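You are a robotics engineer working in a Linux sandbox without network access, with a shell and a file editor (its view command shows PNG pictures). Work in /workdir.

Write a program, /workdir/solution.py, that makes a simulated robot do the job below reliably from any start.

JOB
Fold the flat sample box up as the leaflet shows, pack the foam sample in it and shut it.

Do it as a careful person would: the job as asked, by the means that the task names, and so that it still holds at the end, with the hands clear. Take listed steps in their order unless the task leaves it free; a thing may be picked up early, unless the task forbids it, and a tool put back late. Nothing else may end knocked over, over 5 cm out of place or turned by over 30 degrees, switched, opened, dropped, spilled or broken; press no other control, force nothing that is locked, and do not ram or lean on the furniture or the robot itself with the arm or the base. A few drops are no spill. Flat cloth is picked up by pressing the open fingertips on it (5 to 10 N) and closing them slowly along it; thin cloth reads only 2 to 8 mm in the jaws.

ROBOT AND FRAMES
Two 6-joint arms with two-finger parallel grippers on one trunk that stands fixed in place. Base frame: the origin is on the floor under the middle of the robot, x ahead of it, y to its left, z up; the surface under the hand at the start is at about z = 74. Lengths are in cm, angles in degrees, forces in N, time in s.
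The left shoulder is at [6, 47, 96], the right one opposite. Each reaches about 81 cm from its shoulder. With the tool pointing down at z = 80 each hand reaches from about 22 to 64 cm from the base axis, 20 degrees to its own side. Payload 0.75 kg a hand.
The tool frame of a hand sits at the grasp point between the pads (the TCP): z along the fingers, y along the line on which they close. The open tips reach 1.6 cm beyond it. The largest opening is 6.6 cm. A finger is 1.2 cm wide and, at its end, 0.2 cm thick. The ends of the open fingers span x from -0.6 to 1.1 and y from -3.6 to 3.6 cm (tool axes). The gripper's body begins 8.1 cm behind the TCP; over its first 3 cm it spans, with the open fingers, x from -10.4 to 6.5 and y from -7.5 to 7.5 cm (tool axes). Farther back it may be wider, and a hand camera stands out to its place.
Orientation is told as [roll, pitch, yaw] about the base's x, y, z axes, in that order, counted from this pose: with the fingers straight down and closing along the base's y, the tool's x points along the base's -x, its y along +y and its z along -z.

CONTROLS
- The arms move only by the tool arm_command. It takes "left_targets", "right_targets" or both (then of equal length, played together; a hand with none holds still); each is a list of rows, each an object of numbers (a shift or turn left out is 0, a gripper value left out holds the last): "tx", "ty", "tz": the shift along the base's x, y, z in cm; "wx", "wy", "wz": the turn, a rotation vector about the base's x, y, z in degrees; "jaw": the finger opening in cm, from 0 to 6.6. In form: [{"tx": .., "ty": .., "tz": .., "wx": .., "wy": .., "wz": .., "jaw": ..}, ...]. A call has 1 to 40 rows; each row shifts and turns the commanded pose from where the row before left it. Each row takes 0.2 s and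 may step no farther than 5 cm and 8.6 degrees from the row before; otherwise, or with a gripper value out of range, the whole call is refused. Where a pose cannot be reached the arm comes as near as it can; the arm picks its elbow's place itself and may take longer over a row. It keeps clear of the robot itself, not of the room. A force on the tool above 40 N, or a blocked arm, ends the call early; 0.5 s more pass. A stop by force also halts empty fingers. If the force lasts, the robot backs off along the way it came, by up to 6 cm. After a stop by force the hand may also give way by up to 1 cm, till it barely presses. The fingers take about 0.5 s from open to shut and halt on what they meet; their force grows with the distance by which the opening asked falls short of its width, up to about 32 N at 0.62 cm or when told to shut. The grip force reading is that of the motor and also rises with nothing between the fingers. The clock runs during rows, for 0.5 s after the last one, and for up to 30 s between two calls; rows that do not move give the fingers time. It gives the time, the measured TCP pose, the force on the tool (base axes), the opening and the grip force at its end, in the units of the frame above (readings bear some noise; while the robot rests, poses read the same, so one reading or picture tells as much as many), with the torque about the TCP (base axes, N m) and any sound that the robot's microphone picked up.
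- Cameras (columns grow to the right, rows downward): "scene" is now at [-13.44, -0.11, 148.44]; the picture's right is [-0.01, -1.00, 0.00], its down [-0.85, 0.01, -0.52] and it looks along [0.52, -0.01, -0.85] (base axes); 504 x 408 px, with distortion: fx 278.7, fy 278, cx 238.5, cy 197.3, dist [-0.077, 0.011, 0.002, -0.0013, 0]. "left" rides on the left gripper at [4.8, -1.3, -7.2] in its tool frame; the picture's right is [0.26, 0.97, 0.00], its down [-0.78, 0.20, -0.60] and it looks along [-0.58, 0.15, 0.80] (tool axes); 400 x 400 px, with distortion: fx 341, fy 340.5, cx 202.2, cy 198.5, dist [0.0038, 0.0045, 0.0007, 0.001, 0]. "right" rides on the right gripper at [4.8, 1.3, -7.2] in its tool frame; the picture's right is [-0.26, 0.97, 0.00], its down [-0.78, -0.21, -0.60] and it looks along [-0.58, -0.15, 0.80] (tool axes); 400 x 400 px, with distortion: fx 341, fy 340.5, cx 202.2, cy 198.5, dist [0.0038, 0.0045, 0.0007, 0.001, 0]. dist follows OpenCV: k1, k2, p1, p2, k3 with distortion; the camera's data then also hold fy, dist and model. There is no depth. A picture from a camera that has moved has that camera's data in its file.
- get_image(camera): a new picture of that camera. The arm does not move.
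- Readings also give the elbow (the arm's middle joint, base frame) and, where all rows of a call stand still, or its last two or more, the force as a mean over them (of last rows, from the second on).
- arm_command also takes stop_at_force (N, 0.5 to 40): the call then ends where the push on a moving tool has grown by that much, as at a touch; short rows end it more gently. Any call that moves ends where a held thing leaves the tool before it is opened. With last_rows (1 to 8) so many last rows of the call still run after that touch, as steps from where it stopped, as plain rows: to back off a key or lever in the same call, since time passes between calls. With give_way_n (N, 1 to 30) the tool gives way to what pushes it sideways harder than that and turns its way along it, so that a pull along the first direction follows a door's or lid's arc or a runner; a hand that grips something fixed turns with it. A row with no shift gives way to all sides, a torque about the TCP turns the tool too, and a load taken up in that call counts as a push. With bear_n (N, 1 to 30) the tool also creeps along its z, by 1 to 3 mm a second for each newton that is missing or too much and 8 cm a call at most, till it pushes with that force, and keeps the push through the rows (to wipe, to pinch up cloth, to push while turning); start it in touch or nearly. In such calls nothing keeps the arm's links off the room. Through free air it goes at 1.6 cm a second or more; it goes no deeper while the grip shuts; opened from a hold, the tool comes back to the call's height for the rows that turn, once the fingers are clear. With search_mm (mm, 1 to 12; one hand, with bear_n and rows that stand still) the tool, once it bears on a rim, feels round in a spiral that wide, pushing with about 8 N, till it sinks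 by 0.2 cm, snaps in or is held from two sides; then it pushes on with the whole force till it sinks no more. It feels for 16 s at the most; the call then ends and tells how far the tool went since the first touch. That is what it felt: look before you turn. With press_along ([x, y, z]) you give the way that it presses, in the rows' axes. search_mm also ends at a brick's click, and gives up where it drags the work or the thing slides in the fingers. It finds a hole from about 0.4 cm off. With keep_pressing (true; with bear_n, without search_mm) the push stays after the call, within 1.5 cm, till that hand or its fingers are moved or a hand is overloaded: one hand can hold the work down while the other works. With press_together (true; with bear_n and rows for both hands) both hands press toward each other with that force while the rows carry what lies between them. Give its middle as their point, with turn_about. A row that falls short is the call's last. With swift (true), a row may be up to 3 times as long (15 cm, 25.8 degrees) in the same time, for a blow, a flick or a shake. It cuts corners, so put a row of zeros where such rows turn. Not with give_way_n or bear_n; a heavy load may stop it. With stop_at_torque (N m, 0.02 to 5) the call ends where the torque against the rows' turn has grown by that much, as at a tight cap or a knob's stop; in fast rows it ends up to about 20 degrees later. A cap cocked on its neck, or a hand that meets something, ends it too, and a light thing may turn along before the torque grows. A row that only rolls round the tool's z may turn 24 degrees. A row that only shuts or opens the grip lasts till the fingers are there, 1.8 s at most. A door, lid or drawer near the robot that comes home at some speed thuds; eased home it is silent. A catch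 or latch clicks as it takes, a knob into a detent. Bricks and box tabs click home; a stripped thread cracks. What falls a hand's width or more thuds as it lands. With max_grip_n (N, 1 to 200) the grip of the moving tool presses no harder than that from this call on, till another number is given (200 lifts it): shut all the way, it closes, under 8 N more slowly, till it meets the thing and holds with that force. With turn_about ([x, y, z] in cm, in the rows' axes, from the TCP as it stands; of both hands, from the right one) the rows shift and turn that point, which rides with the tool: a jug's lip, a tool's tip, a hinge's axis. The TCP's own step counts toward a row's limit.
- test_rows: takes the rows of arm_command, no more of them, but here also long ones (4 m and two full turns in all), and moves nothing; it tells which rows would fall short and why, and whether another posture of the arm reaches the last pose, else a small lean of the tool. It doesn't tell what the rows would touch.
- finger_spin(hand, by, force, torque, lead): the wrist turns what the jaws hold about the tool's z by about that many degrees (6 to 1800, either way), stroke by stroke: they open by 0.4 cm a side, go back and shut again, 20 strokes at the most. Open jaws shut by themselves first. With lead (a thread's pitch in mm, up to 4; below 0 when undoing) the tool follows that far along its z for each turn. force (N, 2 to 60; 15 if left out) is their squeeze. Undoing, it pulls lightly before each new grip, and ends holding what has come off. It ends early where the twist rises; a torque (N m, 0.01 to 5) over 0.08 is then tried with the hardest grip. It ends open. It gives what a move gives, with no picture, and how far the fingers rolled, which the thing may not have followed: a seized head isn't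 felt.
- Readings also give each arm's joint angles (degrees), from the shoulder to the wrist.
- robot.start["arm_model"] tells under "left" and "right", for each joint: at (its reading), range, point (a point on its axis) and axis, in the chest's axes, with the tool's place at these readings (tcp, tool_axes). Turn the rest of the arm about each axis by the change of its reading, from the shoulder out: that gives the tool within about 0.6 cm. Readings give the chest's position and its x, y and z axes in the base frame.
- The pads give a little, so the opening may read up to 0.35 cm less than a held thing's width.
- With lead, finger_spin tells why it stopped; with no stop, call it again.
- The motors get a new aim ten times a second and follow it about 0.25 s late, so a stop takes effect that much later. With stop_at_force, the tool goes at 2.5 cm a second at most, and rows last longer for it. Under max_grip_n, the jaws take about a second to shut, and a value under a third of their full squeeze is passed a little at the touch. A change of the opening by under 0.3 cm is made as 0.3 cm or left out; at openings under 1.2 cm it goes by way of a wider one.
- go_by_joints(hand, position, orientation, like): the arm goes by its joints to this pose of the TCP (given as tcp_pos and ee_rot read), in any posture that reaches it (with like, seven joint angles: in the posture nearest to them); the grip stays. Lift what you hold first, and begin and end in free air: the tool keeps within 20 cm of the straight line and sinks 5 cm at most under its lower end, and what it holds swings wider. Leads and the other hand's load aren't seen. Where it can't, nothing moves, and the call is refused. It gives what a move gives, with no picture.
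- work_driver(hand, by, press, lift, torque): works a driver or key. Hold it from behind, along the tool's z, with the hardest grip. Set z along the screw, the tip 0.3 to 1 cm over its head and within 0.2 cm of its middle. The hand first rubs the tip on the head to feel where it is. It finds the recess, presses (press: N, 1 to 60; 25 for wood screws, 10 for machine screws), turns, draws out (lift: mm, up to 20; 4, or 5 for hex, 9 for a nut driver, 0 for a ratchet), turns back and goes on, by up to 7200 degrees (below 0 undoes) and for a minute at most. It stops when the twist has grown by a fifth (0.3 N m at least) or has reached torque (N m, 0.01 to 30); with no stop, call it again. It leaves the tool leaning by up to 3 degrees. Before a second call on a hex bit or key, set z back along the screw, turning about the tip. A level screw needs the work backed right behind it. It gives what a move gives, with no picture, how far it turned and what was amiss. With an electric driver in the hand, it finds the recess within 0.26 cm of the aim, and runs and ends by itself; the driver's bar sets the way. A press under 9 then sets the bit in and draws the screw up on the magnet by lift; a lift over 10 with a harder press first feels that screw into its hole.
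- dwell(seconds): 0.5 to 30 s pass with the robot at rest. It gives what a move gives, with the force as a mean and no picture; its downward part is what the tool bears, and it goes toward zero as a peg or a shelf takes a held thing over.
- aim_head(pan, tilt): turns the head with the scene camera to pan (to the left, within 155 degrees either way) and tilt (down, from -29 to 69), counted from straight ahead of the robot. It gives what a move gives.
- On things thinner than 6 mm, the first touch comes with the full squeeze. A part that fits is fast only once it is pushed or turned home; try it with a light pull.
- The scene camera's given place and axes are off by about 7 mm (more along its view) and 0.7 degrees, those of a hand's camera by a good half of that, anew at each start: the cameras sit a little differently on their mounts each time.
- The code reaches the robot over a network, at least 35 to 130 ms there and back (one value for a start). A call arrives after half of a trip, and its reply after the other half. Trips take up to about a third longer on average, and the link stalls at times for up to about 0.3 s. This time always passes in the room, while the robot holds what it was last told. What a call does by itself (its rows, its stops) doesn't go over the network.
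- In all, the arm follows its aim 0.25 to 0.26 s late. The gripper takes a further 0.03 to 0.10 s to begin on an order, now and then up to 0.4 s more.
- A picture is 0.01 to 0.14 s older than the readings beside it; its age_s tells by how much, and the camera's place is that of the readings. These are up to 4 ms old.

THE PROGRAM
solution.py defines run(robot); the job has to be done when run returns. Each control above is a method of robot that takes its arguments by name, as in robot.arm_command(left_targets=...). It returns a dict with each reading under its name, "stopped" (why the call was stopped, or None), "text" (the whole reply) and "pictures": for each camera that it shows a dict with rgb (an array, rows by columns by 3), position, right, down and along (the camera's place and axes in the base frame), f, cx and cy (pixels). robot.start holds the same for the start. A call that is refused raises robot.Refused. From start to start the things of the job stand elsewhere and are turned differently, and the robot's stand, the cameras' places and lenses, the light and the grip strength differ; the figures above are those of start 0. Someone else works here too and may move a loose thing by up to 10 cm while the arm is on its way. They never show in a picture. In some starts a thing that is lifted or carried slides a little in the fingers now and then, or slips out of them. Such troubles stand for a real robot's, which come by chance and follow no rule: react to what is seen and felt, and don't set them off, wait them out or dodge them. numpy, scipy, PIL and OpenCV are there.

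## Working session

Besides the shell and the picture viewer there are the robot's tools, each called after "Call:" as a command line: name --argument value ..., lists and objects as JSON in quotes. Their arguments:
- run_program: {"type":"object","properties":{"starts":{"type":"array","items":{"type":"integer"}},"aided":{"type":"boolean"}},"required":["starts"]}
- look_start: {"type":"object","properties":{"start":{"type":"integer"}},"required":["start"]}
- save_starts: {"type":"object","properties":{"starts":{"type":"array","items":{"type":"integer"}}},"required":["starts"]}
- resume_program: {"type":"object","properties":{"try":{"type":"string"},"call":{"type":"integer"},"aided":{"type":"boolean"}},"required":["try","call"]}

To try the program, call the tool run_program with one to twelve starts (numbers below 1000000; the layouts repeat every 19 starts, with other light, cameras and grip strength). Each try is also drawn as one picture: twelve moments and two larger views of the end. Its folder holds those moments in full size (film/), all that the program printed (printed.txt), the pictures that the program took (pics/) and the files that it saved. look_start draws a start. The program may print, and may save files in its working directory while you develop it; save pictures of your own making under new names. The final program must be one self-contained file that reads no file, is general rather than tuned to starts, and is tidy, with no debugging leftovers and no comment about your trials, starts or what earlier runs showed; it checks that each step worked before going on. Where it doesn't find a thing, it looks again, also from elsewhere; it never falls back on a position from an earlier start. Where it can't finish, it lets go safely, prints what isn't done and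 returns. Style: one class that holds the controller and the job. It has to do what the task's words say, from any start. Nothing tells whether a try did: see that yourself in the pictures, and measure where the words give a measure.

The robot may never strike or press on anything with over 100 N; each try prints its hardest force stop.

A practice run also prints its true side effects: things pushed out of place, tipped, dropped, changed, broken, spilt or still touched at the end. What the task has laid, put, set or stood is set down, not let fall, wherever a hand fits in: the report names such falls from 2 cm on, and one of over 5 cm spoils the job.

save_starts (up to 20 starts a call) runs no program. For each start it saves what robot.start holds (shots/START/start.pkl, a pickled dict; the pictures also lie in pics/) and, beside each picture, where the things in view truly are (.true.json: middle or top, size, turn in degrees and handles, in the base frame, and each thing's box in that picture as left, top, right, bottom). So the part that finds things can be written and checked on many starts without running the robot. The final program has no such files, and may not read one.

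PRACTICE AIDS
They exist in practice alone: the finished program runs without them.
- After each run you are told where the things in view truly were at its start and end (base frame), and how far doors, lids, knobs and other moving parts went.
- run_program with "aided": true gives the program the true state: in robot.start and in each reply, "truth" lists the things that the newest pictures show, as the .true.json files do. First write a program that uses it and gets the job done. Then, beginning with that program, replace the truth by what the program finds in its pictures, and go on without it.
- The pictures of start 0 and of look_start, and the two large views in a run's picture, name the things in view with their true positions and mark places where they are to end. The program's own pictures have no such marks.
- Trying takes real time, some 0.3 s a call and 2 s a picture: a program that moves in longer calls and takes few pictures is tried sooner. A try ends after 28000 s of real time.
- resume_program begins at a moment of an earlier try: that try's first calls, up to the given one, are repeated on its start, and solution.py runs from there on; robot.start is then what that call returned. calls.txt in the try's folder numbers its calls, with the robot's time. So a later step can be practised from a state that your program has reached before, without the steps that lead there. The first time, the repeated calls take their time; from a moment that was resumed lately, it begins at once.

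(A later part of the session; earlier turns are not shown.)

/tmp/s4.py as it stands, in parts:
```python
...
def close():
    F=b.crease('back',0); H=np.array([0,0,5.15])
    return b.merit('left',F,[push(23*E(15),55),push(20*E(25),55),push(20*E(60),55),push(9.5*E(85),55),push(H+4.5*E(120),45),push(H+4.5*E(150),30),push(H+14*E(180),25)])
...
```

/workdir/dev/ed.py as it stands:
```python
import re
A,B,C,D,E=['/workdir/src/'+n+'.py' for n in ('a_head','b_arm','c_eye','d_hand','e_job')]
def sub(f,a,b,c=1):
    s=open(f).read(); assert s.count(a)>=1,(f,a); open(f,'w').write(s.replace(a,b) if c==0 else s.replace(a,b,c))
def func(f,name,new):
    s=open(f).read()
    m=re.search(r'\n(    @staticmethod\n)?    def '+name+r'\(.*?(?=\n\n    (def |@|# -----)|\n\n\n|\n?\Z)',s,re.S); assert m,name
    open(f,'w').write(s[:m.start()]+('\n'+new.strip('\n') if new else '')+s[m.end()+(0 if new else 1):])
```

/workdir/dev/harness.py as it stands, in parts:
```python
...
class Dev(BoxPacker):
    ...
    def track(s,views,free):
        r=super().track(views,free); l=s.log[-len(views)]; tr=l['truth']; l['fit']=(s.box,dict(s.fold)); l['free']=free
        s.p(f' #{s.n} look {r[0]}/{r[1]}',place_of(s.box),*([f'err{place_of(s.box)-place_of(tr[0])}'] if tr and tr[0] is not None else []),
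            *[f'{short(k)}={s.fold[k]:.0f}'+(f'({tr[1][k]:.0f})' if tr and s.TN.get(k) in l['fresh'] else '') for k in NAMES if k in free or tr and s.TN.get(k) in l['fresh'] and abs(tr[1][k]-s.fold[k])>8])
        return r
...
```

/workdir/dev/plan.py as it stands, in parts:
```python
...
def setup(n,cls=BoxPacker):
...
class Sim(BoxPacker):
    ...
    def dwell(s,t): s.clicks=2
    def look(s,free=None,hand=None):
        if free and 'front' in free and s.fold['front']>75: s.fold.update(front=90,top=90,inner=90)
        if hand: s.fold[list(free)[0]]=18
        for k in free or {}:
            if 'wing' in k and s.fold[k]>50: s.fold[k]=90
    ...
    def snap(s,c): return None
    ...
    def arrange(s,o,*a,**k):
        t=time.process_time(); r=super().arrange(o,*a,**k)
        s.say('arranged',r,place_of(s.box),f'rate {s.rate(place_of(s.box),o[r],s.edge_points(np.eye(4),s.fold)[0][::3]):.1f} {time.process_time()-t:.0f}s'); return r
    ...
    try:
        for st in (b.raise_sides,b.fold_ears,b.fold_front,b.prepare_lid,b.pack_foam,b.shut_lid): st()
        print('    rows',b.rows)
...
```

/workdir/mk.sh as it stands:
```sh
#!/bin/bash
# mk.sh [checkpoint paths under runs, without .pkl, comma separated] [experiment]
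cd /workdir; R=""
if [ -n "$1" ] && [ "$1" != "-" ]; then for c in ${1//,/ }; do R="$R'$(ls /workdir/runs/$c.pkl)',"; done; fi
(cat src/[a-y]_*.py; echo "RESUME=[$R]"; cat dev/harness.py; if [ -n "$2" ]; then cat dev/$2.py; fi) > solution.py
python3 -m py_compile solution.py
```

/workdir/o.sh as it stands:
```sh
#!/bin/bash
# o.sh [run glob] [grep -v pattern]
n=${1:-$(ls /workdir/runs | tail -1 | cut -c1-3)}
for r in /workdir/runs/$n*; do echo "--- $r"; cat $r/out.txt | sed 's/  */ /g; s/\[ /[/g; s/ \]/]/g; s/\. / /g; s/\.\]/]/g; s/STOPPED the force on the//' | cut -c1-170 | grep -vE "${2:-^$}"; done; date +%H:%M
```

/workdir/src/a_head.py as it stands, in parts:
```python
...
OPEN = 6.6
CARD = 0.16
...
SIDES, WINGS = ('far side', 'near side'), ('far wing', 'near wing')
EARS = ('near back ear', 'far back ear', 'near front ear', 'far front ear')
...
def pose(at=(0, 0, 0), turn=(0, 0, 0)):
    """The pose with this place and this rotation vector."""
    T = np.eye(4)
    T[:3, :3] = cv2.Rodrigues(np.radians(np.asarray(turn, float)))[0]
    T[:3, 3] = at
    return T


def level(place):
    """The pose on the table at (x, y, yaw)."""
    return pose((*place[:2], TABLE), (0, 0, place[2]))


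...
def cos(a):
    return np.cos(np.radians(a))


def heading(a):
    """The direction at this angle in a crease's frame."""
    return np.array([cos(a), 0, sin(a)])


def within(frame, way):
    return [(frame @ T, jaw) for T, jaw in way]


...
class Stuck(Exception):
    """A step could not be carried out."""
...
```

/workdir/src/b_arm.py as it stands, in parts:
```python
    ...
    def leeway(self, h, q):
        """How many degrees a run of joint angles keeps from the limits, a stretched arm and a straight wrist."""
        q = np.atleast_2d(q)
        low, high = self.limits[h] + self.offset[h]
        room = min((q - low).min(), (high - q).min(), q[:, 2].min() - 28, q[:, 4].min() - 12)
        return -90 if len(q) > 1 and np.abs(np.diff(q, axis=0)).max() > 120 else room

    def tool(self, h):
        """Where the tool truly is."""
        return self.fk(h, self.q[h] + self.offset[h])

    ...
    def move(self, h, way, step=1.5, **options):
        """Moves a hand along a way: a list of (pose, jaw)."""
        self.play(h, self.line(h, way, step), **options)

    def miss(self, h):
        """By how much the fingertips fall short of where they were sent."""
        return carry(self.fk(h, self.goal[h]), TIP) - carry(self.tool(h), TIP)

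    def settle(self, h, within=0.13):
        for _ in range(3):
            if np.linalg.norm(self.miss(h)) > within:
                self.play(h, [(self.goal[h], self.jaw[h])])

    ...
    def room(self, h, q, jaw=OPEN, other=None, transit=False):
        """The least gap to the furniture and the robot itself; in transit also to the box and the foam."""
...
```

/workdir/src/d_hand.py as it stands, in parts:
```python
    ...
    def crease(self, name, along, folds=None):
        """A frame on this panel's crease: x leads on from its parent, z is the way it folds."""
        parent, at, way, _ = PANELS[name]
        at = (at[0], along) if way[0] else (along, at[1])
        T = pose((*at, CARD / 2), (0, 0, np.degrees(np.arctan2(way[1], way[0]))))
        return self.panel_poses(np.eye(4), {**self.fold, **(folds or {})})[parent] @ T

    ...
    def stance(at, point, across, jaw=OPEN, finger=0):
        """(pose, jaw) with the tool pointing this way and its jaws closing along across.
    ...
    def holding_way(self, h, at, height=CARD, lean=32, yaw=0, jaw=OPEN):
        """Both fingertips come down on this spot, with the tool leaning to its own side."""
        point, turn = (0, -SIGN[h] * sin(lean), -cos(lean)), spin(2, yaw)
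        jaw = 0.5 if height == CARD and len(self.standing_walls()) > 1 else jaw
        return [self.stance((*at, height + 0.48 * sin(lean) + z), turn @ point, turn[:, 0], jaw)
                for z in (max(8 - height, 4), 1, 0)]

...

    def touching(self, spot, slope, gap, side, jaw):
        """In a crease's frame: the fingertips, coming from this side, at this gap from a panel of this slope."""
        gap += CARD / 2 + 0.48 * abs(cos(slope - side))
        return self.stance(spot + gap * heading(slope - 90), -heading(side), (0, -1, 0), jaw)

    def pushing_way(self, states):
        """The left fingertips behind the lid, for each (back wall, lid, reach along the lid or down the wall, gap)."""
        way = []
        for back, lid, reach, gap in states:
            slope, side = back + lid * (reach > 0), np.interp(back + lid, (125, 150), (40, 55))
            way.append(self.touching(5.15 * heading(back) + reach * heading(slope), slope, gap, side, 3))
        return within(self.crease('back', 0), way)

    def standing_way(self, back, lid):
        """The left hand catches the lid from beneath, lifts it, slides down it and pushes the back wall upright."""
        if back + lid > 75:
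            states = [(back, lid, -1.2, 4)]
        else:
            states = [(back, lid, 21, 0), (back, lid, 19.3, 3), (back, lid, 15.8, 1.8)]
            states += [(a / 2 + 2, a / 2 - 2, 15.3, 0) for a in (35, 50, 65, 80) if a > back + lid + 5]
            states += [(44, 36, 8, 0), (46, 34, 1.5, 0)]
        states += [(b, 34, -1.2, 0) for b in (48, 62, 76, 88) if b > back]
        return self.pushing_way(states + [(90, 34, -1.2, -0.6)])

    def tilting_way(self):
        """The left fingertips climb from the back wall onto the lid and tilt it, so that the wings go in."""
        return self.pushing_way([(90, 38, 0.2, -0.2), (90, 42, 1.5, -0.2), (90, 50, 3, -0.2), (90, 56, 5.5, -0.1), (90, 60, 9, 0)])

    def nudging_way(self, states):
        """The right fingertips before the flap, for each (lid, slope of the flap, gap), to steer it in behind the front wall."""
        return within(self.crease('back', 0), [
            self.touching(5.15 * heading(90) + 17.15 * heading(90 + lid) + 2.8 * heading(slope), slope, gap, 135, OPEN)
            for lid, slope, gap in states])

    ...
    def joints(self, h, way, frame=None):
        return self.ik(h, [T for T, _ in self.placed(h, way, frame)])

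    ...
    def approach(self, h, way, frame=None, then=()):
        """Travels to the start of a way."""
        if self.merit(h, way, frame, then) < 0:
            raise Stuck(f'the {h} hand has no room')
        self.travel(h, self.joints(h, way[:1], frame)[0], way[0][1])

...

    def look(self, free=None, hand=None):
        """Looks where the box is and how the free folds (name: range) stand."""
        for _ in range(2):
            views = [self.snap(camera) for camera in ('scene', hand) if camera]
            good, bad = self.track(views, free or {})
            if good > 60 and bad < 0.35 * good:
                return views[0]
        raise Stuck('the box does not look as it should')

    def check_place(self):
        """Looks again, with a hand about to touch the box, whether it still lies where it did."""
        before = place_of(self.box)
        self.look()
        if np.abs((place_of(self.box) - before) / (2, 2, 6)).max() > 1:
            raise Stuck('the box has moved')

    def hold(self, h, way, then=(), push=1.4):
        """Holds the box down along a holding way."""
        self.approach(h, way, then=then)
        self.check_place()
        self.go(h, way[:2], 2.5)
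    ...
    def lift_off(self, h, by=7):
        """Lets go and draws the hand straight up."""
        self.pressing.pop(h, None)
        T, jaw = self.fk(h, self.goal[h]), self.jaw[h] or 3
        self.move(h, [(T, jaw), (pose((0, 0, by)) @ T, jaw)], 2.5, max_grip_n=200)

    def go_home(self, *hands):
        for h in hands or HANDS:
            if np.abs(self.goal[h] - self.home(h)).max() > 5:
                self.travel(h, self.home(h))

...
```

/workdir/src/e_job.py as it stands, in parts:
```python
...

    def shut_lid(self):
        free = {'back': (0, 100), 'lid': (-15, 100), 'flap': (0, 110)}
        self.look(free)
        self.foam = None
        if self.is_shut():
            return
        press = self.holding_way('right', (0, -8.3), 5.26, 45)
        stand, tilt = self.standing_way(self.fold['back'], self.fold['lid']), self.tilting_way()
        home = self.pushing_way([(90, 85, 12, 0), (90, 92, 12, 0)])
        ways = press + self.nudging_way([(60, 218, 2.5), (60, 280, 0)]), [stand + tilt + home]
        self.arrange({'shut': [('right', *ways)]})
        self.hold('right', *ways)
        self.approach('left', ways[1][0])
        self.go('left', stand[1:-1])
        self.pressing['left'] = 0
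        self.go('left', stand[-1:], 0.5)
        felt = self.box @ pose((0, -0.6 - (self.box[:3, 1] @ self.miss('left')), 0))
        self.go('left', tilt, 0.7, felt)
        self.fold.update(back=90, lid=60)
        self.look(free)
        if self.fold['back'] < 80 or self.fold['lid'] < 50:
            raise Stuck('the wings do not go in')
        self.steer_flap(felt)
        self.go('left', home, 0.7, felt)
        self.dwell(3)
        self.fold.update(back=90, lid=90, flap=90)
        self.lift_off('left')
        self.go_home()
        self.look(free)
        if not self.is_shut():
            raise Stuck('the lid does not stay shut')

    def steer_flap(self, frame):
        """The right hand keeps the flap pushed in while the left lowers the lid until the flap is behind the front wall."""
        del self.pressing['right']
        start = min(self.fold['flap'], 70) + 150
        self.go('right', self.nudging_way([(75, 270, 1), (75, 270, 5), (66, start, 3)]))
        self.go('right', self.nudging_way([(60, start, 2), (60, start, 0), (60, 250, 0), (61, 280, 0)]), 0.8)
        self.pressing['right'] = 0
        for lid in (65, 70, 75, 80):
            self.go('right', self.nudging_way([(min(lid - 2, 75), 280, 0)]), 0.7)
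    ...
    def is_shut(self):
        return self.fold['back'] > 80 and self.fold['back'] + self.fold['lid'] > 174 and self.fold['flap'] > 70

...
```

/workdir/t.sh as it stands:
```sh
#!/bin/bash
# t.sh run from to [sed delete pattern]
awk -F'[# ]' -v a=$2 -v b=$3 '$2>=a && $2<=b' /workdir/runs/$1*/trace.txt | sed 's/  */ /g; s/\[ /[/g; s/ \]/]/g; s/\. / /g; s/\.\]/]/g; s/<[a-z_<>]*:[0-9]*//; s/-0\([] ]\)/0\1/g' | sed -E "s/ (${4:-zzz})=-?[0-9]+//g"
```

View /tmp/a.png

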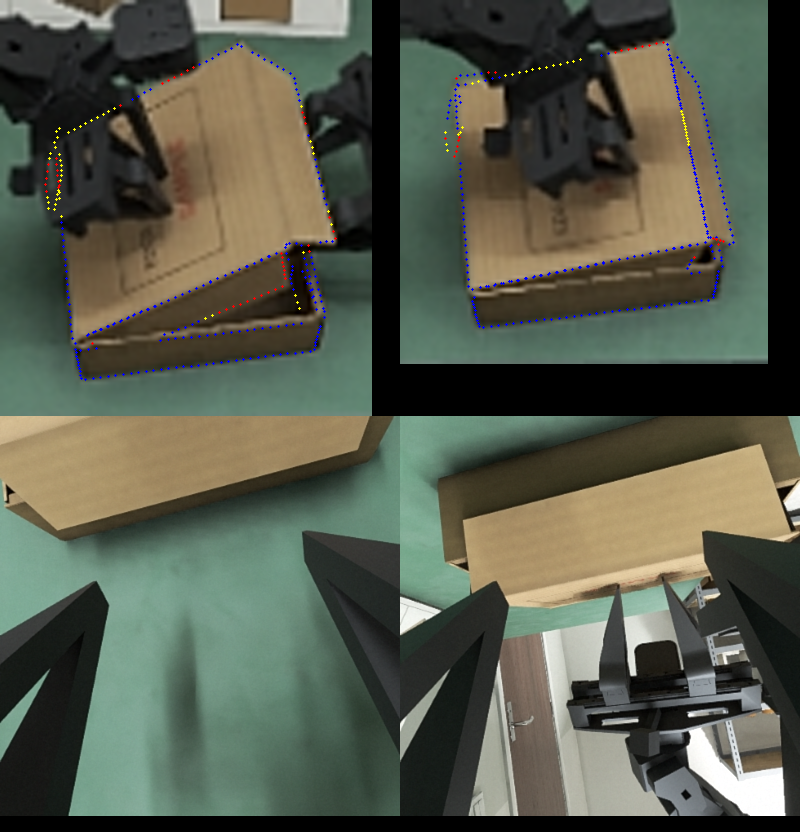

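```bash
cd /workdir && python3 - <<'EOF'
exec(open('/workdir/dev/ed.py').read())
func(D,'touching','')
func(D,'pushing_way','''
    def pushing_way(self, states):
        """The left fingertips behind the lid, for each (back wall, lid, reach along the lid or down the wall, gap)."""
        way = []
        for back, lid, reach, gap in states:
            slope, side = back + lid * (reach > 0), np.interp(back + lid, (125, 150), (40, 55))
            gap += CARD / 2 + 0.48 * abs(cos(slope - side))
            way.append(self.stance(5.15 * heading(back) + reach * heading(slope) + gap * heading(slope - 90),
                                   -heading(side), (0, 1, 0), 3))
        return within(self.crease('back', 0), way)
''')
func(D,'nudging_way','''
    def cornering_way(self, states):
        """One right fingertip on the lid and the other on its flap, for each (lid, flap, gap)."""
        way = []
        for lid, flap, gap in states:
            corner, point = 5.15 * heading(90) + 17.15 * heading(90 + lid), heading(180 + lid + flap / 2)
            top = corner - 2.8 * heading(90 + lid) + CARD / 2 * heading(lid)
            front = corner + 2.4 * heading(90 + lid + flap) + CARD / 2 * heading(lid + flap)
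            way.append(self.stance((top + front) / 2 - gap * point, point, top - front, np.linalg.norm(top - front)))
        return within(self.crease('back', 0), way)
''')
func(E,'shut_lid','''
    def shut_lid(self):
        free = {'back': (0, 100), 'lid': (-15, 100), 'flap': (0, 110)}
        self.look(free)
        self.foam = None
        if self.is_shut():
            return
        press, stand = self.holding_way('right', (0, -8.2), 5.2, 57), self.standing_way(self.fold['back'], self.fold['lid'])
        stop = self.pushing_way([(90, 0, -1.2, gap) for gap in (4, 0)])
        corner = self.cornering_way([(50, 60, 4), (62, 110, 0), (78, 110, 0), (91, 0, 0)])
        self.arrange({'shut': [('right', press, [stand + self.tilting_way()]), ('left', stop, [corner])]})
        if self.fold['back'] < 72 or self.fold['lid'] < 40:
            self.hold('right', press, [stand + self.tilting_way()], 2)
            self.put_wings_in(stand, free)
        self.approach('left', stop, then=[corner])
        self.tuck_flap(stop, corner)
        self.go_home()
        self.look(free)
        if not self.is_shut():
            raise Stuck('the lid does not stay shut')

    def put_wings_in(self, stand, free):
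        """The left hand stands the back wall up and bends the lid over till its wings stay hooked in the tray."""
        self.approach('left', stand + self.tilting_way())
        self.go('left', stand[1:-1])
        self.pressing['left'] = 0
        self.go('left', stand[-1:], 0.5)
        felt = self.box @ pose((0, -0.6 - (self.box[:3, 1] @ self.miss('left')), 0))
        self.go('left', self.tilting_way(), 0.7, felt)
        self.fold.update(back=90, lid=60)
        self.look(free)
        if self.fold['back'] < 80 or self.fold['lid'] < 50:
            raise Stuck('the wings do not go in')
        del self.pressing['right']
        self.move('right', [(pose((0, 0, 0.8)) @ self.tool('right') @ pose((0, 0, -back)), OPEN) for back in (0, 7)])
        self.go('left', self.pushing_way([(90, 70, 10, 0), (90, 81, 10, 0)]))
        self.dwell(4)
        del self.pressing['left']
        self.go('left', self.pushing_way([(88, 60, 10, 0), (82, 48, 8, 1), (82, 40, 2, 4)]))
        self.go_home('right')
        self.fold.update(back=81, lid=53)
        self.look(free)
        if self.fold['back'] < 72 or self.fold['lid'] < 40:
            raise Stuck('the wings do not stay in')

    def tuck_flap(self, stop, corner):
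        """With the left fingertips as a stop behind the back wall, the right hand steers the flap in and shuts the lid."""
        lid, flap = self.fold['back'] + self.fold['lid'] - 90, min(self.fold['flap'], 68) - 10
        self.approach('right', self.cornering_way([(lid, flap, 4)]) + corner)
        self.check_place()
        frame = self.box @ pose((0, 4 * cos(self.fold['back']) - 0.2, 0))
        self.go('left', stop, 1, frame)
        self.settle('left')
        self.go('right', self.cornering_way([(lid, flap, 2), (lid + 3, flap, 0), (max(lid + 3, 60), flap, 0)]), 1, frame)
        self.settle('right')
        self.go('right', self.cornering_way([(62, 85, 0), (64, 110, 0), (70, 110, 0)]), 0.6, frame)
        self.settle('right')
        self.go('right', self.cornering_way([(78, 110, 0)]), 0.6, frame)
        self.settle('right')
        self.go('right', self.cornering_way([(78, 60, 0), (79, 20, 0)]), 0.8, frame)
        self.box = frame
        self.fold.update(back=90, lid=79, flap=95)
        self.look({'lid': (60, 95), 'flap': (10, 110)})
        if self.fold['flap'] < 78:
            raise Stuck('the flap did not go in')
        self.pressing['right'] = 0
        self.go('right', self.cornering_way([(85, 10, 0), (91.5, 0, 0)]), 0.6, frame)
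        self.dwell(5)
        self.fold.update(back=90, lid=90, flap=90)
        self.lift_off('right')
        self.go('left', stop[:1])
''')
func(E,'steer_flap','')
EOF
cat > dev/y5.py <<'EOF'
_go=Dev.go
def go(s,h,way,*a,**k):
    for w in way: _go(s,h,[w],*a,**k)
Dev.go=go
EOF
python3 dev/plan.py 4 | tail -8; ./mk.sh 075_start4/ck_shut_lid y5
```

```text
    !! right leeway 20 room 0.4 ['latch:1597', 'fold_front:1559', '<module>:48']
    !! right leeway 20 room 0.2 ['latch:1602', 'fold_front:1559', '<module>:48']
    arranged lid [36.2  1.8  2. ] rate 2.4 0s
    arranged foam [36.2  1.8  2. ] rate 3.5 0s
    foam [ 56. -29.  90.] -> [  36.2    2.  -178. ]
    drag to [36.2 -0.8  2. ] got [36.2 -0.8  2. ]
    arranged shut [36.2 -0.8  2. ] rate 2.7 0s
    STUCK shut_lid the right hand has no room ['<module>:48', 'shut_lid:1717', 'tuck_flap:1750', 'approach:1105']
```

```bash
cd /workdir && cat > /tmp/c1.py <<'EOF'
import sys
sys.argv=['x']
exec(open('/workdir/dev/plan.py').read())
b=setup(4,Sim)
b.fold.update({k:88 for k in SIDES+EARS+WINGS},front=90,top=90,inner=90,back=16,lid=20,flap=68)
b.packed=True
stop = b.pushing_way([(90, 0, -1.2, gap) for gap in (4, 0)])
corner = b.cornering_way([(44,58,4),(44,58,0),(50, 60, 4), (62, 110, 0), (78, 110, 0), (91, 0, 0)])
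for place in [(36,2,3),(36,8,0),(40,0,15),(33,-2,0),(40,-5,0)]:
    B=level(place); print(place)
    for fl in (0,1):
      b.flip['left']=fl; ql=b.joints('left',stop,B)[1]
      out=[]
      for fr in (0,1):
        b.flip['right']=fr
        out.append(' '.join(f"{b.leeway('right',b.joints('right',[w],B))/3:.0f}/{b.room('right',b.joints('right',[w],B),w[1],ql):.1f}" for w in corner))
      print(' ',out[0],'||',out[1])
print(b.joints('right',corner,B))
EOF
python3 /tmp/c1.py
```

```text
(36, 2, 3)
  -6/11.4 -6/8.7 -6/11.1 13/13.3 8/10.5 10/10.7 || -6/11.3 -6/8.6 -6/11.0 10/13.3 -1/10.3 10/10.2
  -6/7.6 -6/5.4 -6/7.9 13/12.5 8/10.5 10/10.6 || -6/7.5 -6/5.2 -6/7.8 10/12.5 -1/10.3 10/10.2
(36, 8, 0)
  -6/11.8 -6/11.0 -6/11.9 10/13.3 7/10.5 6/10.7 || -6/11.8 -6/11.0 -6/11.9 11/13.3 3/9.7 7/9.9
  -6/11.1 -6/9.4 -6/10.7 10/12.5 7/10.5 6/10.6 || -6/11.0 -6/9.3 -6/10.6 11/12.5 3/9.7 7/9.9
(40, 0, 15)
  -6/10.9 -6/8.4 -6/11.2 11/12.8 10/10.0 8/10.7 || -6/10.8 -6/8.3 -6/11.0 5/13.3 1/10.5 8/10.7
  -6/7.1 -6/5.0 -6/7.9 11/12.5 10/10.0 8/10.6 || -6/7.1 -6/4.9 -6/7.8 5/12.5 1/10.5 8/10.6
(33, -2, 0)
  -0/9.7 6/8.0 9/10.9 10/12.3 6/9.1 12/8.9 || 1/9.7 6/8.0 9/10.9 10/12.3 2/7.5 13/7.7
  -0/6.1 6/4.2 9/7.7 10/12.3 6/9.1 12/8.9 || 1/6.1 6/4.2 9/7.7 10/12.3 2/7.5 13/7.7
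(40, -5, 0)
  -6/9.9 3/8.0 6/10.9 12/13.3 8/10.5 11/10.7 || -6/9.8 4/8.0 7/10.9 8/13.3 2/10.5 11/10.7
  -6/6.2 3/4.2 6/7.7 12/12.5 8/10.5 11/10.6 || -6/6.2 4/4.2 7/7.7 8/12.5 2/10.5 11/10.6
[[  54.4   61.    11.2  -13.3  123.  -131.4]
 [  53.7   50.7   38.7  -11.8  106.1 -128. ]
 [  51.9   42.5   47.6   -7.8   99.7 -128.7]
 [  40.7   25.8   93.8   21.3   48.4 -151.8]
 [  33.9   27.9  106.9   56.5   36.8  169.6]
 [  44.9   35.7   87.2    0.9   56.4 -135.6]]
```

```bash
cd /workdir && python3 - <<'EOF'
exec(open('/workdir/dev/ed.py').read())
func(D,'cornering_way','''
    def cornering_way(self, states):
        """The right hand astride the edge between lid and flap, for each (lid, lean, jaw, gap).

        One fingertip lies on the lid; the other bends the flap in as the jaws close.
        """
        return within(self.crease('back', 0), [
            self.stance(5.15 * heading(90) + 14.35 * heading(90 + lid) + CARD / 2 * heading(lid) + gap * heading(75 + lean),
                        -heading(90 + lean), heading(lean), jaw, 1) for lid, lean, jaw, gap in states])
''')
sub(E,"self.cornering_way([(50, 60, 4), (62, 110, 0), (78, 110, 0), (91, 0, 0)])","self.cornering_way([(42, 22, OPEN, 5), (62, 24, 3.1, 0), (78, 40, 3.1, 0), (91, 20, OPEN, 0)])")
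func(E,'tuck_flap','''
    def tuck_flap(self, stop, corner):
        """With the left fingertips as a stop behind the back wall, the right hand steers the flap in and shuts the lid."""
        lid = self.fold['back'] + self.fold['lid'] - 90
        self.approach('right', self.cornering_way([(lid, 22, OPEN, 5)]) + corner[1:])
        self.check_place()
        frame = self.box @ pose((0, 4 * cos(self.fold['back']) - 0.2, 0))
        self.go('left', stop, 1, frame)
        self.settle('left')
        for states in ([(lid, 22, OPEN, 5), (lid - 3, 22, OPEN, 0), (max(lid, 62), 24, OPEN, 0)],
                       [(63, 25, 3.1, 0), (70, 32, 3.1, 0)], [(78, 40, 3.1, 0)], [(79, 20, 5, 0), (79, 20, OPEN, 0)]):
            self.go('right', self.cornering_way(states), 0.8, frame)
            self.settle('right')
        self.box = frame
        self.fold.update(back=90, lid=79, flap=95)
        self.look({'lid': (60, 95), 'flap': (10, 110)})
        if self.fold['flap'] < 78:
            raise Stuck('the flap did not go in')
        self.pressing['right'] = 0
        self.go('right', self.cornering_way([(91.5, 20, OPEN, 0)]), 0.6, frame)
        self.dwell(5)
        self.fold.update(back=90, lid=90, flap=90)
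        self.lift_off('right')
        self.go('left', stop[:1])
''')
EOF
python3 dev/plan.py 4 | tail -4; ./mk.sh 075_start4/ck_shut_lid y5
```

```text
    arranged foam [36.2  1.8  2. ] rate 3.5 0s
    foam [ 56. -29.  90.] -> [  36.2    2.  -178. ]
    arranged shut [36.2  1.8  2. ] rate 2.7 0s
    rows 2639
```

Call:
resume_program --try "075_start4" --call 333 --aided true

```text
start 4: the program ran to its end; ended at 819 s after 43 calls; force stops 0; side effects: none; picture: runs/077_start4/film.png
truly, at the start (base frame, cm): flat sample box middle [36.2, 4.1, 74.1], turned 10.0 degrees; foam sample middle [36.8, -24.4, 75.7], turned 47.0 degrees; flat sample box inside top [36.2, 4.3, 74.2], turned 10.0 degrees; flat sample box inner wall middle [39.2, -12.8, 74.1], turned to -0.0 degrees (shut 90.0, open 0.0); flat sample box left front ear middle [26.2, -9.5, 74.1], turned to -0.0 degrees (shut 90.0, open 0.0); flat sample box wall top middle [38.7, -10.0, 74.1], turned to -0.0 degrees (shut 90.0, open 0.0); flat sample box front wall middle [38.2, -7.3, 74.1], turned to -0.0 degrees (shut 90.0, open 0.0); flat sample box back wall middle [34.1, 15.5, 74.1], turned to -0.0 degrees (shut 90.0, open 0.0); flat sample box left back ear middle [22.2, 13.3, 74.1], turned to 0.0 degrees (shut 90.0, open 0.0); flat sample box lid middle [32.1, 26.5, 74.1], turned to 0.0 degrees (shut 90.0, open 0.0); flat sample box right back ear middle [46.1, 17.6, 74.1], turned to 0.0 degrees (shut 90.0, open 0.0); flat sample box left side middle [24.2, 2.0, 74.1], turned to 0.0 degrees (shut 90.0, open 0.0); flat sample box left lid wing middle [20.9, 24.9, 74.1], turned to 0.0 degrees (shut 90.0, open 0.0); flat sample box right side middle [48.2, 6.3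, 74.1], turned to 0.0 degrees (shut 90.0, open 0.0); flat sample box right front ear middle [50.2, -5.2, 74.1], turned to -0.0 degrees (shut 90.0, open 0.0); flat sample box right lid wing middle [43.2, 28.9, 74.1], turned to 0.0 degrees (shut 90.0, open 0.0)
truly, at the end (base frame, cm): flat sample box middle [35.5, -5.4, 74.1], turned 11.0 degrees; foam sample middle [35.4, -5.6, 75.9], turned 10.0 degrees; flat sample box inside top [35.4, -5.2, 74.2], turned 11.0 degrees; flat sample box lid flap middle [32.3, 11.0, 95.4], turned to 64.8 degrees (shut 90.0, open 0.0); flat sample box lid middle [32.5, 9.9, 85.8], turned to 28.9 degrees (shut 90.0, open 0.0); flat sample box right lid wing middle [41.9, 9.8, 86.8], turned to 91.4 degrees (shut 90.0, open 0.0); flat sample box wall top middle [37.1, -14.0, 79.3], turned to 95.1 degrees (shut 90.0, open 0.0); flat sample box left lid wing middle [23.8, 6.3, 86.8], turned to 91.5 degrees (shut 90.0, open 0.0); flat sample box inner wall middle [37.0, -13.7, 76.7], turned to 84.0 degrees (shut 90.0, open 0.0); flat sample box left side middle [26.0, -7.2, 76.7], turned to 89.8 degrees (shut 90.0, open 0.0)
truly, parts that move: flat sample box inner wall turns from 90 (shut) to 0 (open) degrees: -0 at the start, -0 to 89 on the way, 84 at the end; flat sample box left front ear turns from 90 (shut) to 0 (open) degrees: -0 at the start, -0 to -0 on the way, -0 at the end; flat sample box wall top turns from 90 (shut) to 0 (open) degrees: -0 at the start, -0 to 96.4 on the way, 95.1 at the end; flat sample box front wall turns from 90 (shut) to 0 (open) degrees: -0 at the start, -0 to -0 on the way, -0 at the end; flat sample box back wall turns from 90 (shut) to 0 (open) degrees: -0 at the start, -0 to 91.1 on the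 way, 42.6 at the end; flat sample box left back ear turns from 90 (shut) to 0 (open) degrees: 0 at the start, 0 to 88.9 on the way, 88.9 at the end; flat sample box lid turns from 90 (shut) to 0 (open) degrees: 0 at the start, 0 to 61.1 on the way, 28.9 at the end; flat sample box right back ear turns from 90 (shut) to 0 (open) degrees: 0 at the start, 0 to 116.7 on the way, 89.9 at the end
While shutting the lid: the box does not look as it should.
While shutting the lid: the box does not look as it should.
```

```bash
cd /workdir && ./o.sh 077; ./t.sh 077 334 420 'fs|ns|nfe|ffe|nbe|fbe|front|top|inner|fw|nw'
```

```text
--- /workdir/runs/077_start4
== shut_lid call 333 t=749 cpu=1
 #334 look 512/5 [34.9 1.1 6.4] back=18(16) lid=19(20) flap=82(69) fbe=78(88)
 arranged shut 0s
 #336 look 513/5 [34.9 1.1 6.4] err[-0.7 -0.1 -0.5] flap=82(69) fbe=78(88)
 #362 look 245/11 [34.7 -1 11.7] err[-0.6 -0.2 -0.6] back=88(90) lid=55(52) flap=60(68)
 #371 look 132/128 [34.3 -2.6 56.6] err[-1.1 2.6 45.9] back=38(43) lid=45(29) flap=62(65) fs=82(90)
 #372 look 151/119 [34.3 -3 52.1] err[-1.1 2.3 41.4] back=37(43) lid=46(29) flap=63(65) fs=82(90)
 LET GO <run_path>.Stuck: the box does not look as it should
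== shut_lid2 call 374 t=818 cpu=6
 #375 look 156/152 [34.5 -3.3 46.9] err[-0.9 2 36.2] back=31(43) lid=53(29) flap=58(65)
 #376 look 159/154 [34.7 -3.4 44.4] back=26 lid=60(29) flap=52(65)
 LET GO <run_path>.Stuck: the box does not look as it should
== shut_lid3 call 376 t=818 cpu=8
end 376 818.0 cpu=8
#376 final top=95 inner=84 lid=29 flap=65 fw=91 ns=90 nw=92
02:55
#335 travel:444 r:[0.5 -8.4 8.9] miss[-0.5 0.1 0.7] j6.61 [35.6 1.2 6.9] back=16 lid=20 flap=69
#337 hold:1130 r:[0 -8.2 9.8] miss[0 0 -0.2] j6.61 [35.6 1.2 6.9] back=16 lid=20 flap=69
#338 hold:1130 r:[-0.3 -8.3 6.4] miss[0.3 0.1 0.2] j6.61 [35.6 1.2 6.9] back=16 lid=20 flap=69
#339 settle:361 r:[0.1 -8.2 6.7] miss[-0.1 0 -0.1] j6.61 [35.6 1.2 6.9] back=16 lid=20 flap=69
#340 settle:361 r:[0.1 -8.2 6.4] miss[-0.1 -0.1 0.2] j6.61 [35.6 1.2 6.9] back=16 lid=20 flap=69
#341 settle:361 r:[0.1 -8.3 6.5] miss[-0.1 0.1 0.1] j6.61 [35.6 1.2 6.9] back=16 lid=20 flap=69
#342 hold:1133 r:[0 -8.2 5.8] miss[0 0 -0.2] j6.61 [35.6 1.1 6.9] back=16 lid=20 flap=68
#343 hold:1135 r:[0 -8 5.7] miss[0 -0.2 -0.1] j6.61 [35.6 1.1 6.9] back=16 lid=20 flap=68
#344 travel:444 l:[-0.4 31.6 13.5] miss[0.5 -0.5 0.1] j2.96 [35.6 1.1 7] back=16 lid=20 flap=68
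#345 put_wings_in:1725 l:[-0.2 31.4 10.2] miss[0.2 0 -0.1] j2.96 [35.6 1.1 7] back=16 lid=20 flap=68
#346 put_wings_in:1725 l:[0 27.9 9.2] miss[0 0 -0.1] j2.96 [35.6 1.2 6.8] back=16 lid=20 flap=68
#347 put_wings_in:1725 l:[0.2 23.5 14.4] miss[-0.2 0.2 -0.6] j2.96 [35.6 1.2 6.8] back=25 lid=27 flap=68
#348 put_wings_in:1725 l:[0 20 17.1] miss[0 0.1 -0.5] j2.96 [35.6 1.2 6.8] back=32 lid=34 flap=68
#349 put_wings_in:1725 l:[0 15.6 18.7] miss[0 0.2 -0.2] j2.96 [35.6 1.2 6.8] back=40 lid=41 flap=68
#350 put_wings_in:1725 l:[-0.2 14.8 11.4] miss[0.2 -0.3 0.1] j2.96 [35.6 1.2 6.8] back=39 lid=40 flap=68
#351 put_wings_in:1725 l:[0 13 5.4] miss[0 0.1 -0.3] j2.96 [35.6 1.2 6.8] back=44 lid=42 flap=68
#352 put_wings_in:1725 l:[0.2 11.9 3.8] miss[-0.2 0 -1.1] j3.08 [35.6 1.1 6.8] back=56 lid=31 flap=68
#353 put_wings_in:1725 l:[0.2 10.9 3.6] miss[-0.3 0.2 -0.3] j2.96 [35.6 1.1 6.8] back=65 lid=32 flap=68
#354 put_wings_in:1725 l:[0.1 10.1 4] miss[-0.1 0.1 -0.2] j2.96 [35.6 1.1 6.8] back=77 lid=32 flap=68
#355 put_wings_in:1725 l:[0.1 9.3 4.1] miss[-0.1 0.1 -0.1] j2.96 [35.6 1.1 6.8] back=87 lid=32 flap=68
#356 put_wings_in:1727 l:[0.1 9 3.8] miss[0 -0.4 0.2] j2.96 [35.6 1.1 6.8] back=90 lid=32 flap=68
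#357 put_wings_in:1729 l:[0.3 8.9 5.1] miss[-0.2 -0.5 0.2] j2.96 [35.6 1.1 6.8] tilt 1 back=90 lid=33 flap=68
#358 put_wings_in:1729 l:[0.4 8.7 5.6] miss[-0.3 -1.2 0.7] j2.93 [35.7 1.1 6.9] tilt 3 back=91 lid=33 flap=68
#359 put_wings_in:1729 l:[1.1 7.5 6.7] miss[-0.9 -1.4 0.3] j2.96 [35.8 0.3 9.2] tilt 6 back=91 lid=34 flap=68
#360 put_wings_in:1729 l:[-0.1 3.8 8.6] miss[0.1 0.3 -0.3] j2.96 [35.3 -0.8 11.8] back=90 lid=45 flap=68
#361 put_wings_in:1729 l:[-0.2 0.5 10.2] miss[0.1 0.4 -0.4] j2.96 [35.3 -0.9 12.1] back=90 lid=52 flap=68
#363 put_wings_in:1735 r:[-0.6 -12.4 10] miss[0.1 0.2 -0.1] j6.61 [35.2 -0.9 11.9] back=90 lid=52 flap=68
#364 put_wings_in:1736 l:[-0.4 -0.9 9.3] miss[0.3 0.5 -0.5] j2.96 [34.9 -3.7 11] back=90 lid=60 flap=68
#365 put_wings_in:1736 l:[-0.1 -1.7 9.2] miss[-0.1 0.8 -2.1] j3.0 [35.3 -4.3 10.7] back=90 lid=61 flap=70
#367 put_wings_in:1739 l:[-0.2 0.2 11.2] miss[0.1 0.5 -0.5] j2.96 [35.4 -5.3 10.7] back=81 lid=50 flap=65
#368 put_wings_in:1739 l:[0.2 5.2 12.5] miss[-0.2 0.1 -0.5] j2.96 [35.4 -5.3 10.7] back=63 lid=41 flap=65
#369 put_wings_in:1739 l:[0.1 12 9.5] miss[-0.1 0 -0.5] j2.96 [35.4 -5.3 10.7] back=43 lid=29 flap=65
#370 travel:444 r:[-11.8 -37.5 28.6] miss[0 0.1 -0.2] j6.61 [35.4 -5.3 10.7] back=43 lid=29 flap=65
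#373 let_go:1782 l:[12.6 13.4 15.5] miss[-0.2 0.2 -0.7] j2.96 [35.4 -5.3 10.7] back=43 lid=29 flap=65
#374 travel:444 l:[31.4 28.8 29.1] miss[-0.2 0.6 -0.7] j2.96 [35.4 -5.3 10.7] back=43 lid=29 flap=65
```

```bash
cd /workdir && python3 - <<'EOF'
exec(open('/workdir/dev/ed.py').read())
sub(D,"""        states += [(b, 34, -1.2, 0) for b in (48, 62, 76, 88) if b > back]
        return self.pushing_way(states + [(90, 34, -1.2, -0.6)])""","""        return self.pushing_way(states + [(b, 34, -1.1, 0) for b in (58, 72, 86) if b > back])""")
func(D,'tilting_way','''
    def tilting_way(self):
        """The left fingertips climb from the back wall onto the lid and tilt it, so that the wings go in."""
        return self.pushing_way([(87, 34, -1.1, 0), (87, 34, -0.3, 0), (89, 36, 0.8, 0.15), (90, 42, 2, 0), (90, 50, 4, 0),
                                 (90, 56, 7, 0), (90, 60, 11, 0)])
''')
func(D,'look','''
    def look(self, free=None, hand=None):
        """Looks where the box is and how the free folds (name: range) stand; if it fits badly, also from other guesses."""
        free, box, fold, fits = free or {}, self.box, self.fold, []
        guesses = [{}] + [{name: low + f * (high - low) for name, (low, high) in free.items()} for f in (0.2, 0.4, 0.7, 0.9) if free]
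        for _ in range(2):
            views = [self.snap(camera) for camera in ('scene', hand) if camera]
            for guess in guesses:
                self.box, self.fold = box, {**fold, **guess}
                good, bad = self.track(views, free)
                if good > 60 and bad < 0.35 * good:
                    fits.append((good - 2 * bad - 15 * bool(guess), -len(fits), self.box, self.fold))
                    if bad < 0.12 * good:
                        break
            if fits:
                self.box, self.fold = max(fits)[2:]
                return views[0]
        self.box, self.fold = box, fold
        raise Stuck('the box does not look as it should')
''')
func(E,'put_wings_in','''
    def put_wings_in(self, stand, free):
        """The left hand stands the back wall up and bends the lid over till its wings stay hooked in the tray."""
        self.approach('left', stand + self.tilting_way())
        self.go('left', stand[1:])
        self.fold.update(back=85, lid=32)
        self.look(free)
        self.go('left', self.tilting_way()[:1])
        self.settle('left')
        self.go('left', self.tilting_way()[1:], 0.7)
        self.fold.update(back=90, lid=60)
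        self.look(free)
        if self.fold['back'] < 80 or self.fold['lid'] < 50:
            raise Stuck('the wings do not go in')
        self.go('left', self.pushing_way([(90, 65, 12, 0)]), 0.7)
        del self.pressing['right']
        self.move('right', [(pose((0, 0, 0.8)) @ self.tool('right') @ pose((0, 0, -back)), OPEN) for back in (0, 11)])
        self.go('left', self.pushing_way([(90, lid, 12, 0) for lid in (73, 81)]), 1)
        self.dwell(4)
        self.go('left', self.pushing_way([(90, 70, 12, 0), (86, 58, 12, 0), (82, 48, 10, 1.5), (82, 40, 2, 5)]), 1)
        self.go_home('right')
        self.fold.update(back=81, lid=53)
        self.look(free)
        if self.fold['back'] < 72 or self.fold['lid'] < 40:
            raise Stuck('the wings do not stay in')
''')
sub(E,"self.hold('right', press, [stand + self.tilting_way()], 2)","self.hold('right', press, [stand + self.tilting_way()])")
EOF
python3 dev/plan.py 4 | tail -2; ./mk.sh 075_start4/ck_shut_lid y5
```

```text
    arranged shut [36.2  1.8  2. ] rate 3.3 0s
    rows 2673
```

Call:
resume_program --try "075_start4" --call 333 --aided true

```text
start 4: the program ran to its end; ended at 894 s after 82 calls; force stops 0; side effects: none; picture: runs/078_start4/film.png
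truly, at the start (base frame, cm): flat sample box middle [36.2, 4.1, 74.1], turned 10.0 degrees; foam sample middle [36.8, -24.4, 75.7], turned 47.0 degrees; flat sample box inside top [36.2, 4.3, 74.2], turned 10.0 degrees; flat sample box inner wall middle [39.2, -12.8, 74.1], turned to -0.0 degrees (shut 90.0, open 0.0); flat sample box left front ear middle [26.2, -9.5, 74.1], turned to -0.0 degrees (shut 90.0, open 0.0); flat sample box wall top middle [38.7, -10.0, 74.1], turned to -0.0 degrees (shut 90.0, open 0.0); flat sample box front wall middle [38.2, -7.3, 74.1], turned to -0.0 degrees (shut 90.0, open 0.0); flat sample box back wall middle [34.1, 15.5, 74.1], turned to -0.0 degrees (shut 90.0, open 0.0); flat sample box left back ear middle [22.2, 13.3, 74.1], turned to 0.0 degrees (shut 90.0, open 0.0); flat sample box lid middle [32.1, 26.5, 74.1], turned to 0.0 degrees (shut 90.0, open 0.0); flat sample box right back ear middle [46.1, 17.6, 74.1], turned to 0.0 degrees (shut 90.0, open 0.0); flat sample box left side middle [24.2, 2.0, 74.1], turned to 0.0 degrees (shut 90.0, open 0.0); flat sample box left lid wing middle [20.9, 24.9, 74.1], turned to 0.0 degrees (shut 90.0, open 0.0); flat sample box right side middle [48.2, 6.3, 74.1], turned to 0.0 degrees (shut 90.0, open 0.0); flat sample box right front ear middle [50.2, -5.2, 74.1], turned to -0.0 degrees (shut 90.0, open 0.0); flat sample box right lid wing middle [43.2, 28.9, 74.1], turned to 0.0 degrees (shut 90.0, open 0.0)
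truly, at the end (base frame, cm): flat sample box middle [35.8, 0.8, 74.1], turned 7.0 degrees; foam sample middle [35.7, 1.2, 75.9], turned 7.0 degrees; flat sample box inside top [35.8, 0.9, 74.2], turned 7.0 degrees; flat sample box lid flap middle [34.9, 8.3, 95.6], turned to 68.0 degrees (shut 90.0, open 0.0); flat sample box lid middle [34.5, 11.7, 86.6], turned to 47.9 degrees (shut 90.0, open 0.0); flat sample box right lid wing middle [43.9, 10.7, 86.7], turned to 91.0 degrees (shut 90.0, open 0.0); flat sample box left lid wing middle [25.6, 8.5, 86.7], turned to 91.2 degrees (shut 90.0, open 0.0); flat sample box back wall middle [34.5, 11.3, 76.1], turned to 50.6 degrees (shut 90.0, open 0.0); flat sample box wall top middle [36.8, -7.9, 79.3], turned to 90.6 degrees (shut 90.0, open 0.0); flat sample box inner wall middle [36.8, -7.6, 76.7], turned to 88.6 degrees (shut 90.0, open 0.0)
truly, parts that move: flat sample box inner wall turns from 90 (shut) to 0 (open) degrees: -0 at the start, -0 to 89 on the way, 88.6 at the end; flat sample box left front ear turns from 90 (shut) to 0 (open) degrees: -0 at the start, -0 to -0 on the way, -0 at the end; flat sample box wall top turns from 90 (shut) to 0 (open) degrees: -0 at the start, -0 to 90.7 on the way, 90.6 at the end; flat sample box front wall turns from 90 (shut) to 0 (open) degrees: -0 at the start, -0 to -0 on the way, -0 at the end; flat sample box back wall turns from 90 (shut) to 0 (open) degrees: -0 at the start, -0 to 86.1 on the way, 50.6 at the end; flat sample box left back ear turns from 90 (shut) to 0 (open) degrees: 0 at the start, 0 to 0 on the way, 0 at the end; flat sample box lid turns from 90 (shut) to 0 (open) degrees: 0 at the start, 0 to 79.8 on the way, 47.9 at the end; flat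 sample box right back ear turns from 90 (shut) to 0 (open) degrees: 0 at the start, 0 to 89.4 on the way, 89.4 at the end
While shutting the lid: the wings do not stay in.
While shutting the lid: the wings do not stay in.
```

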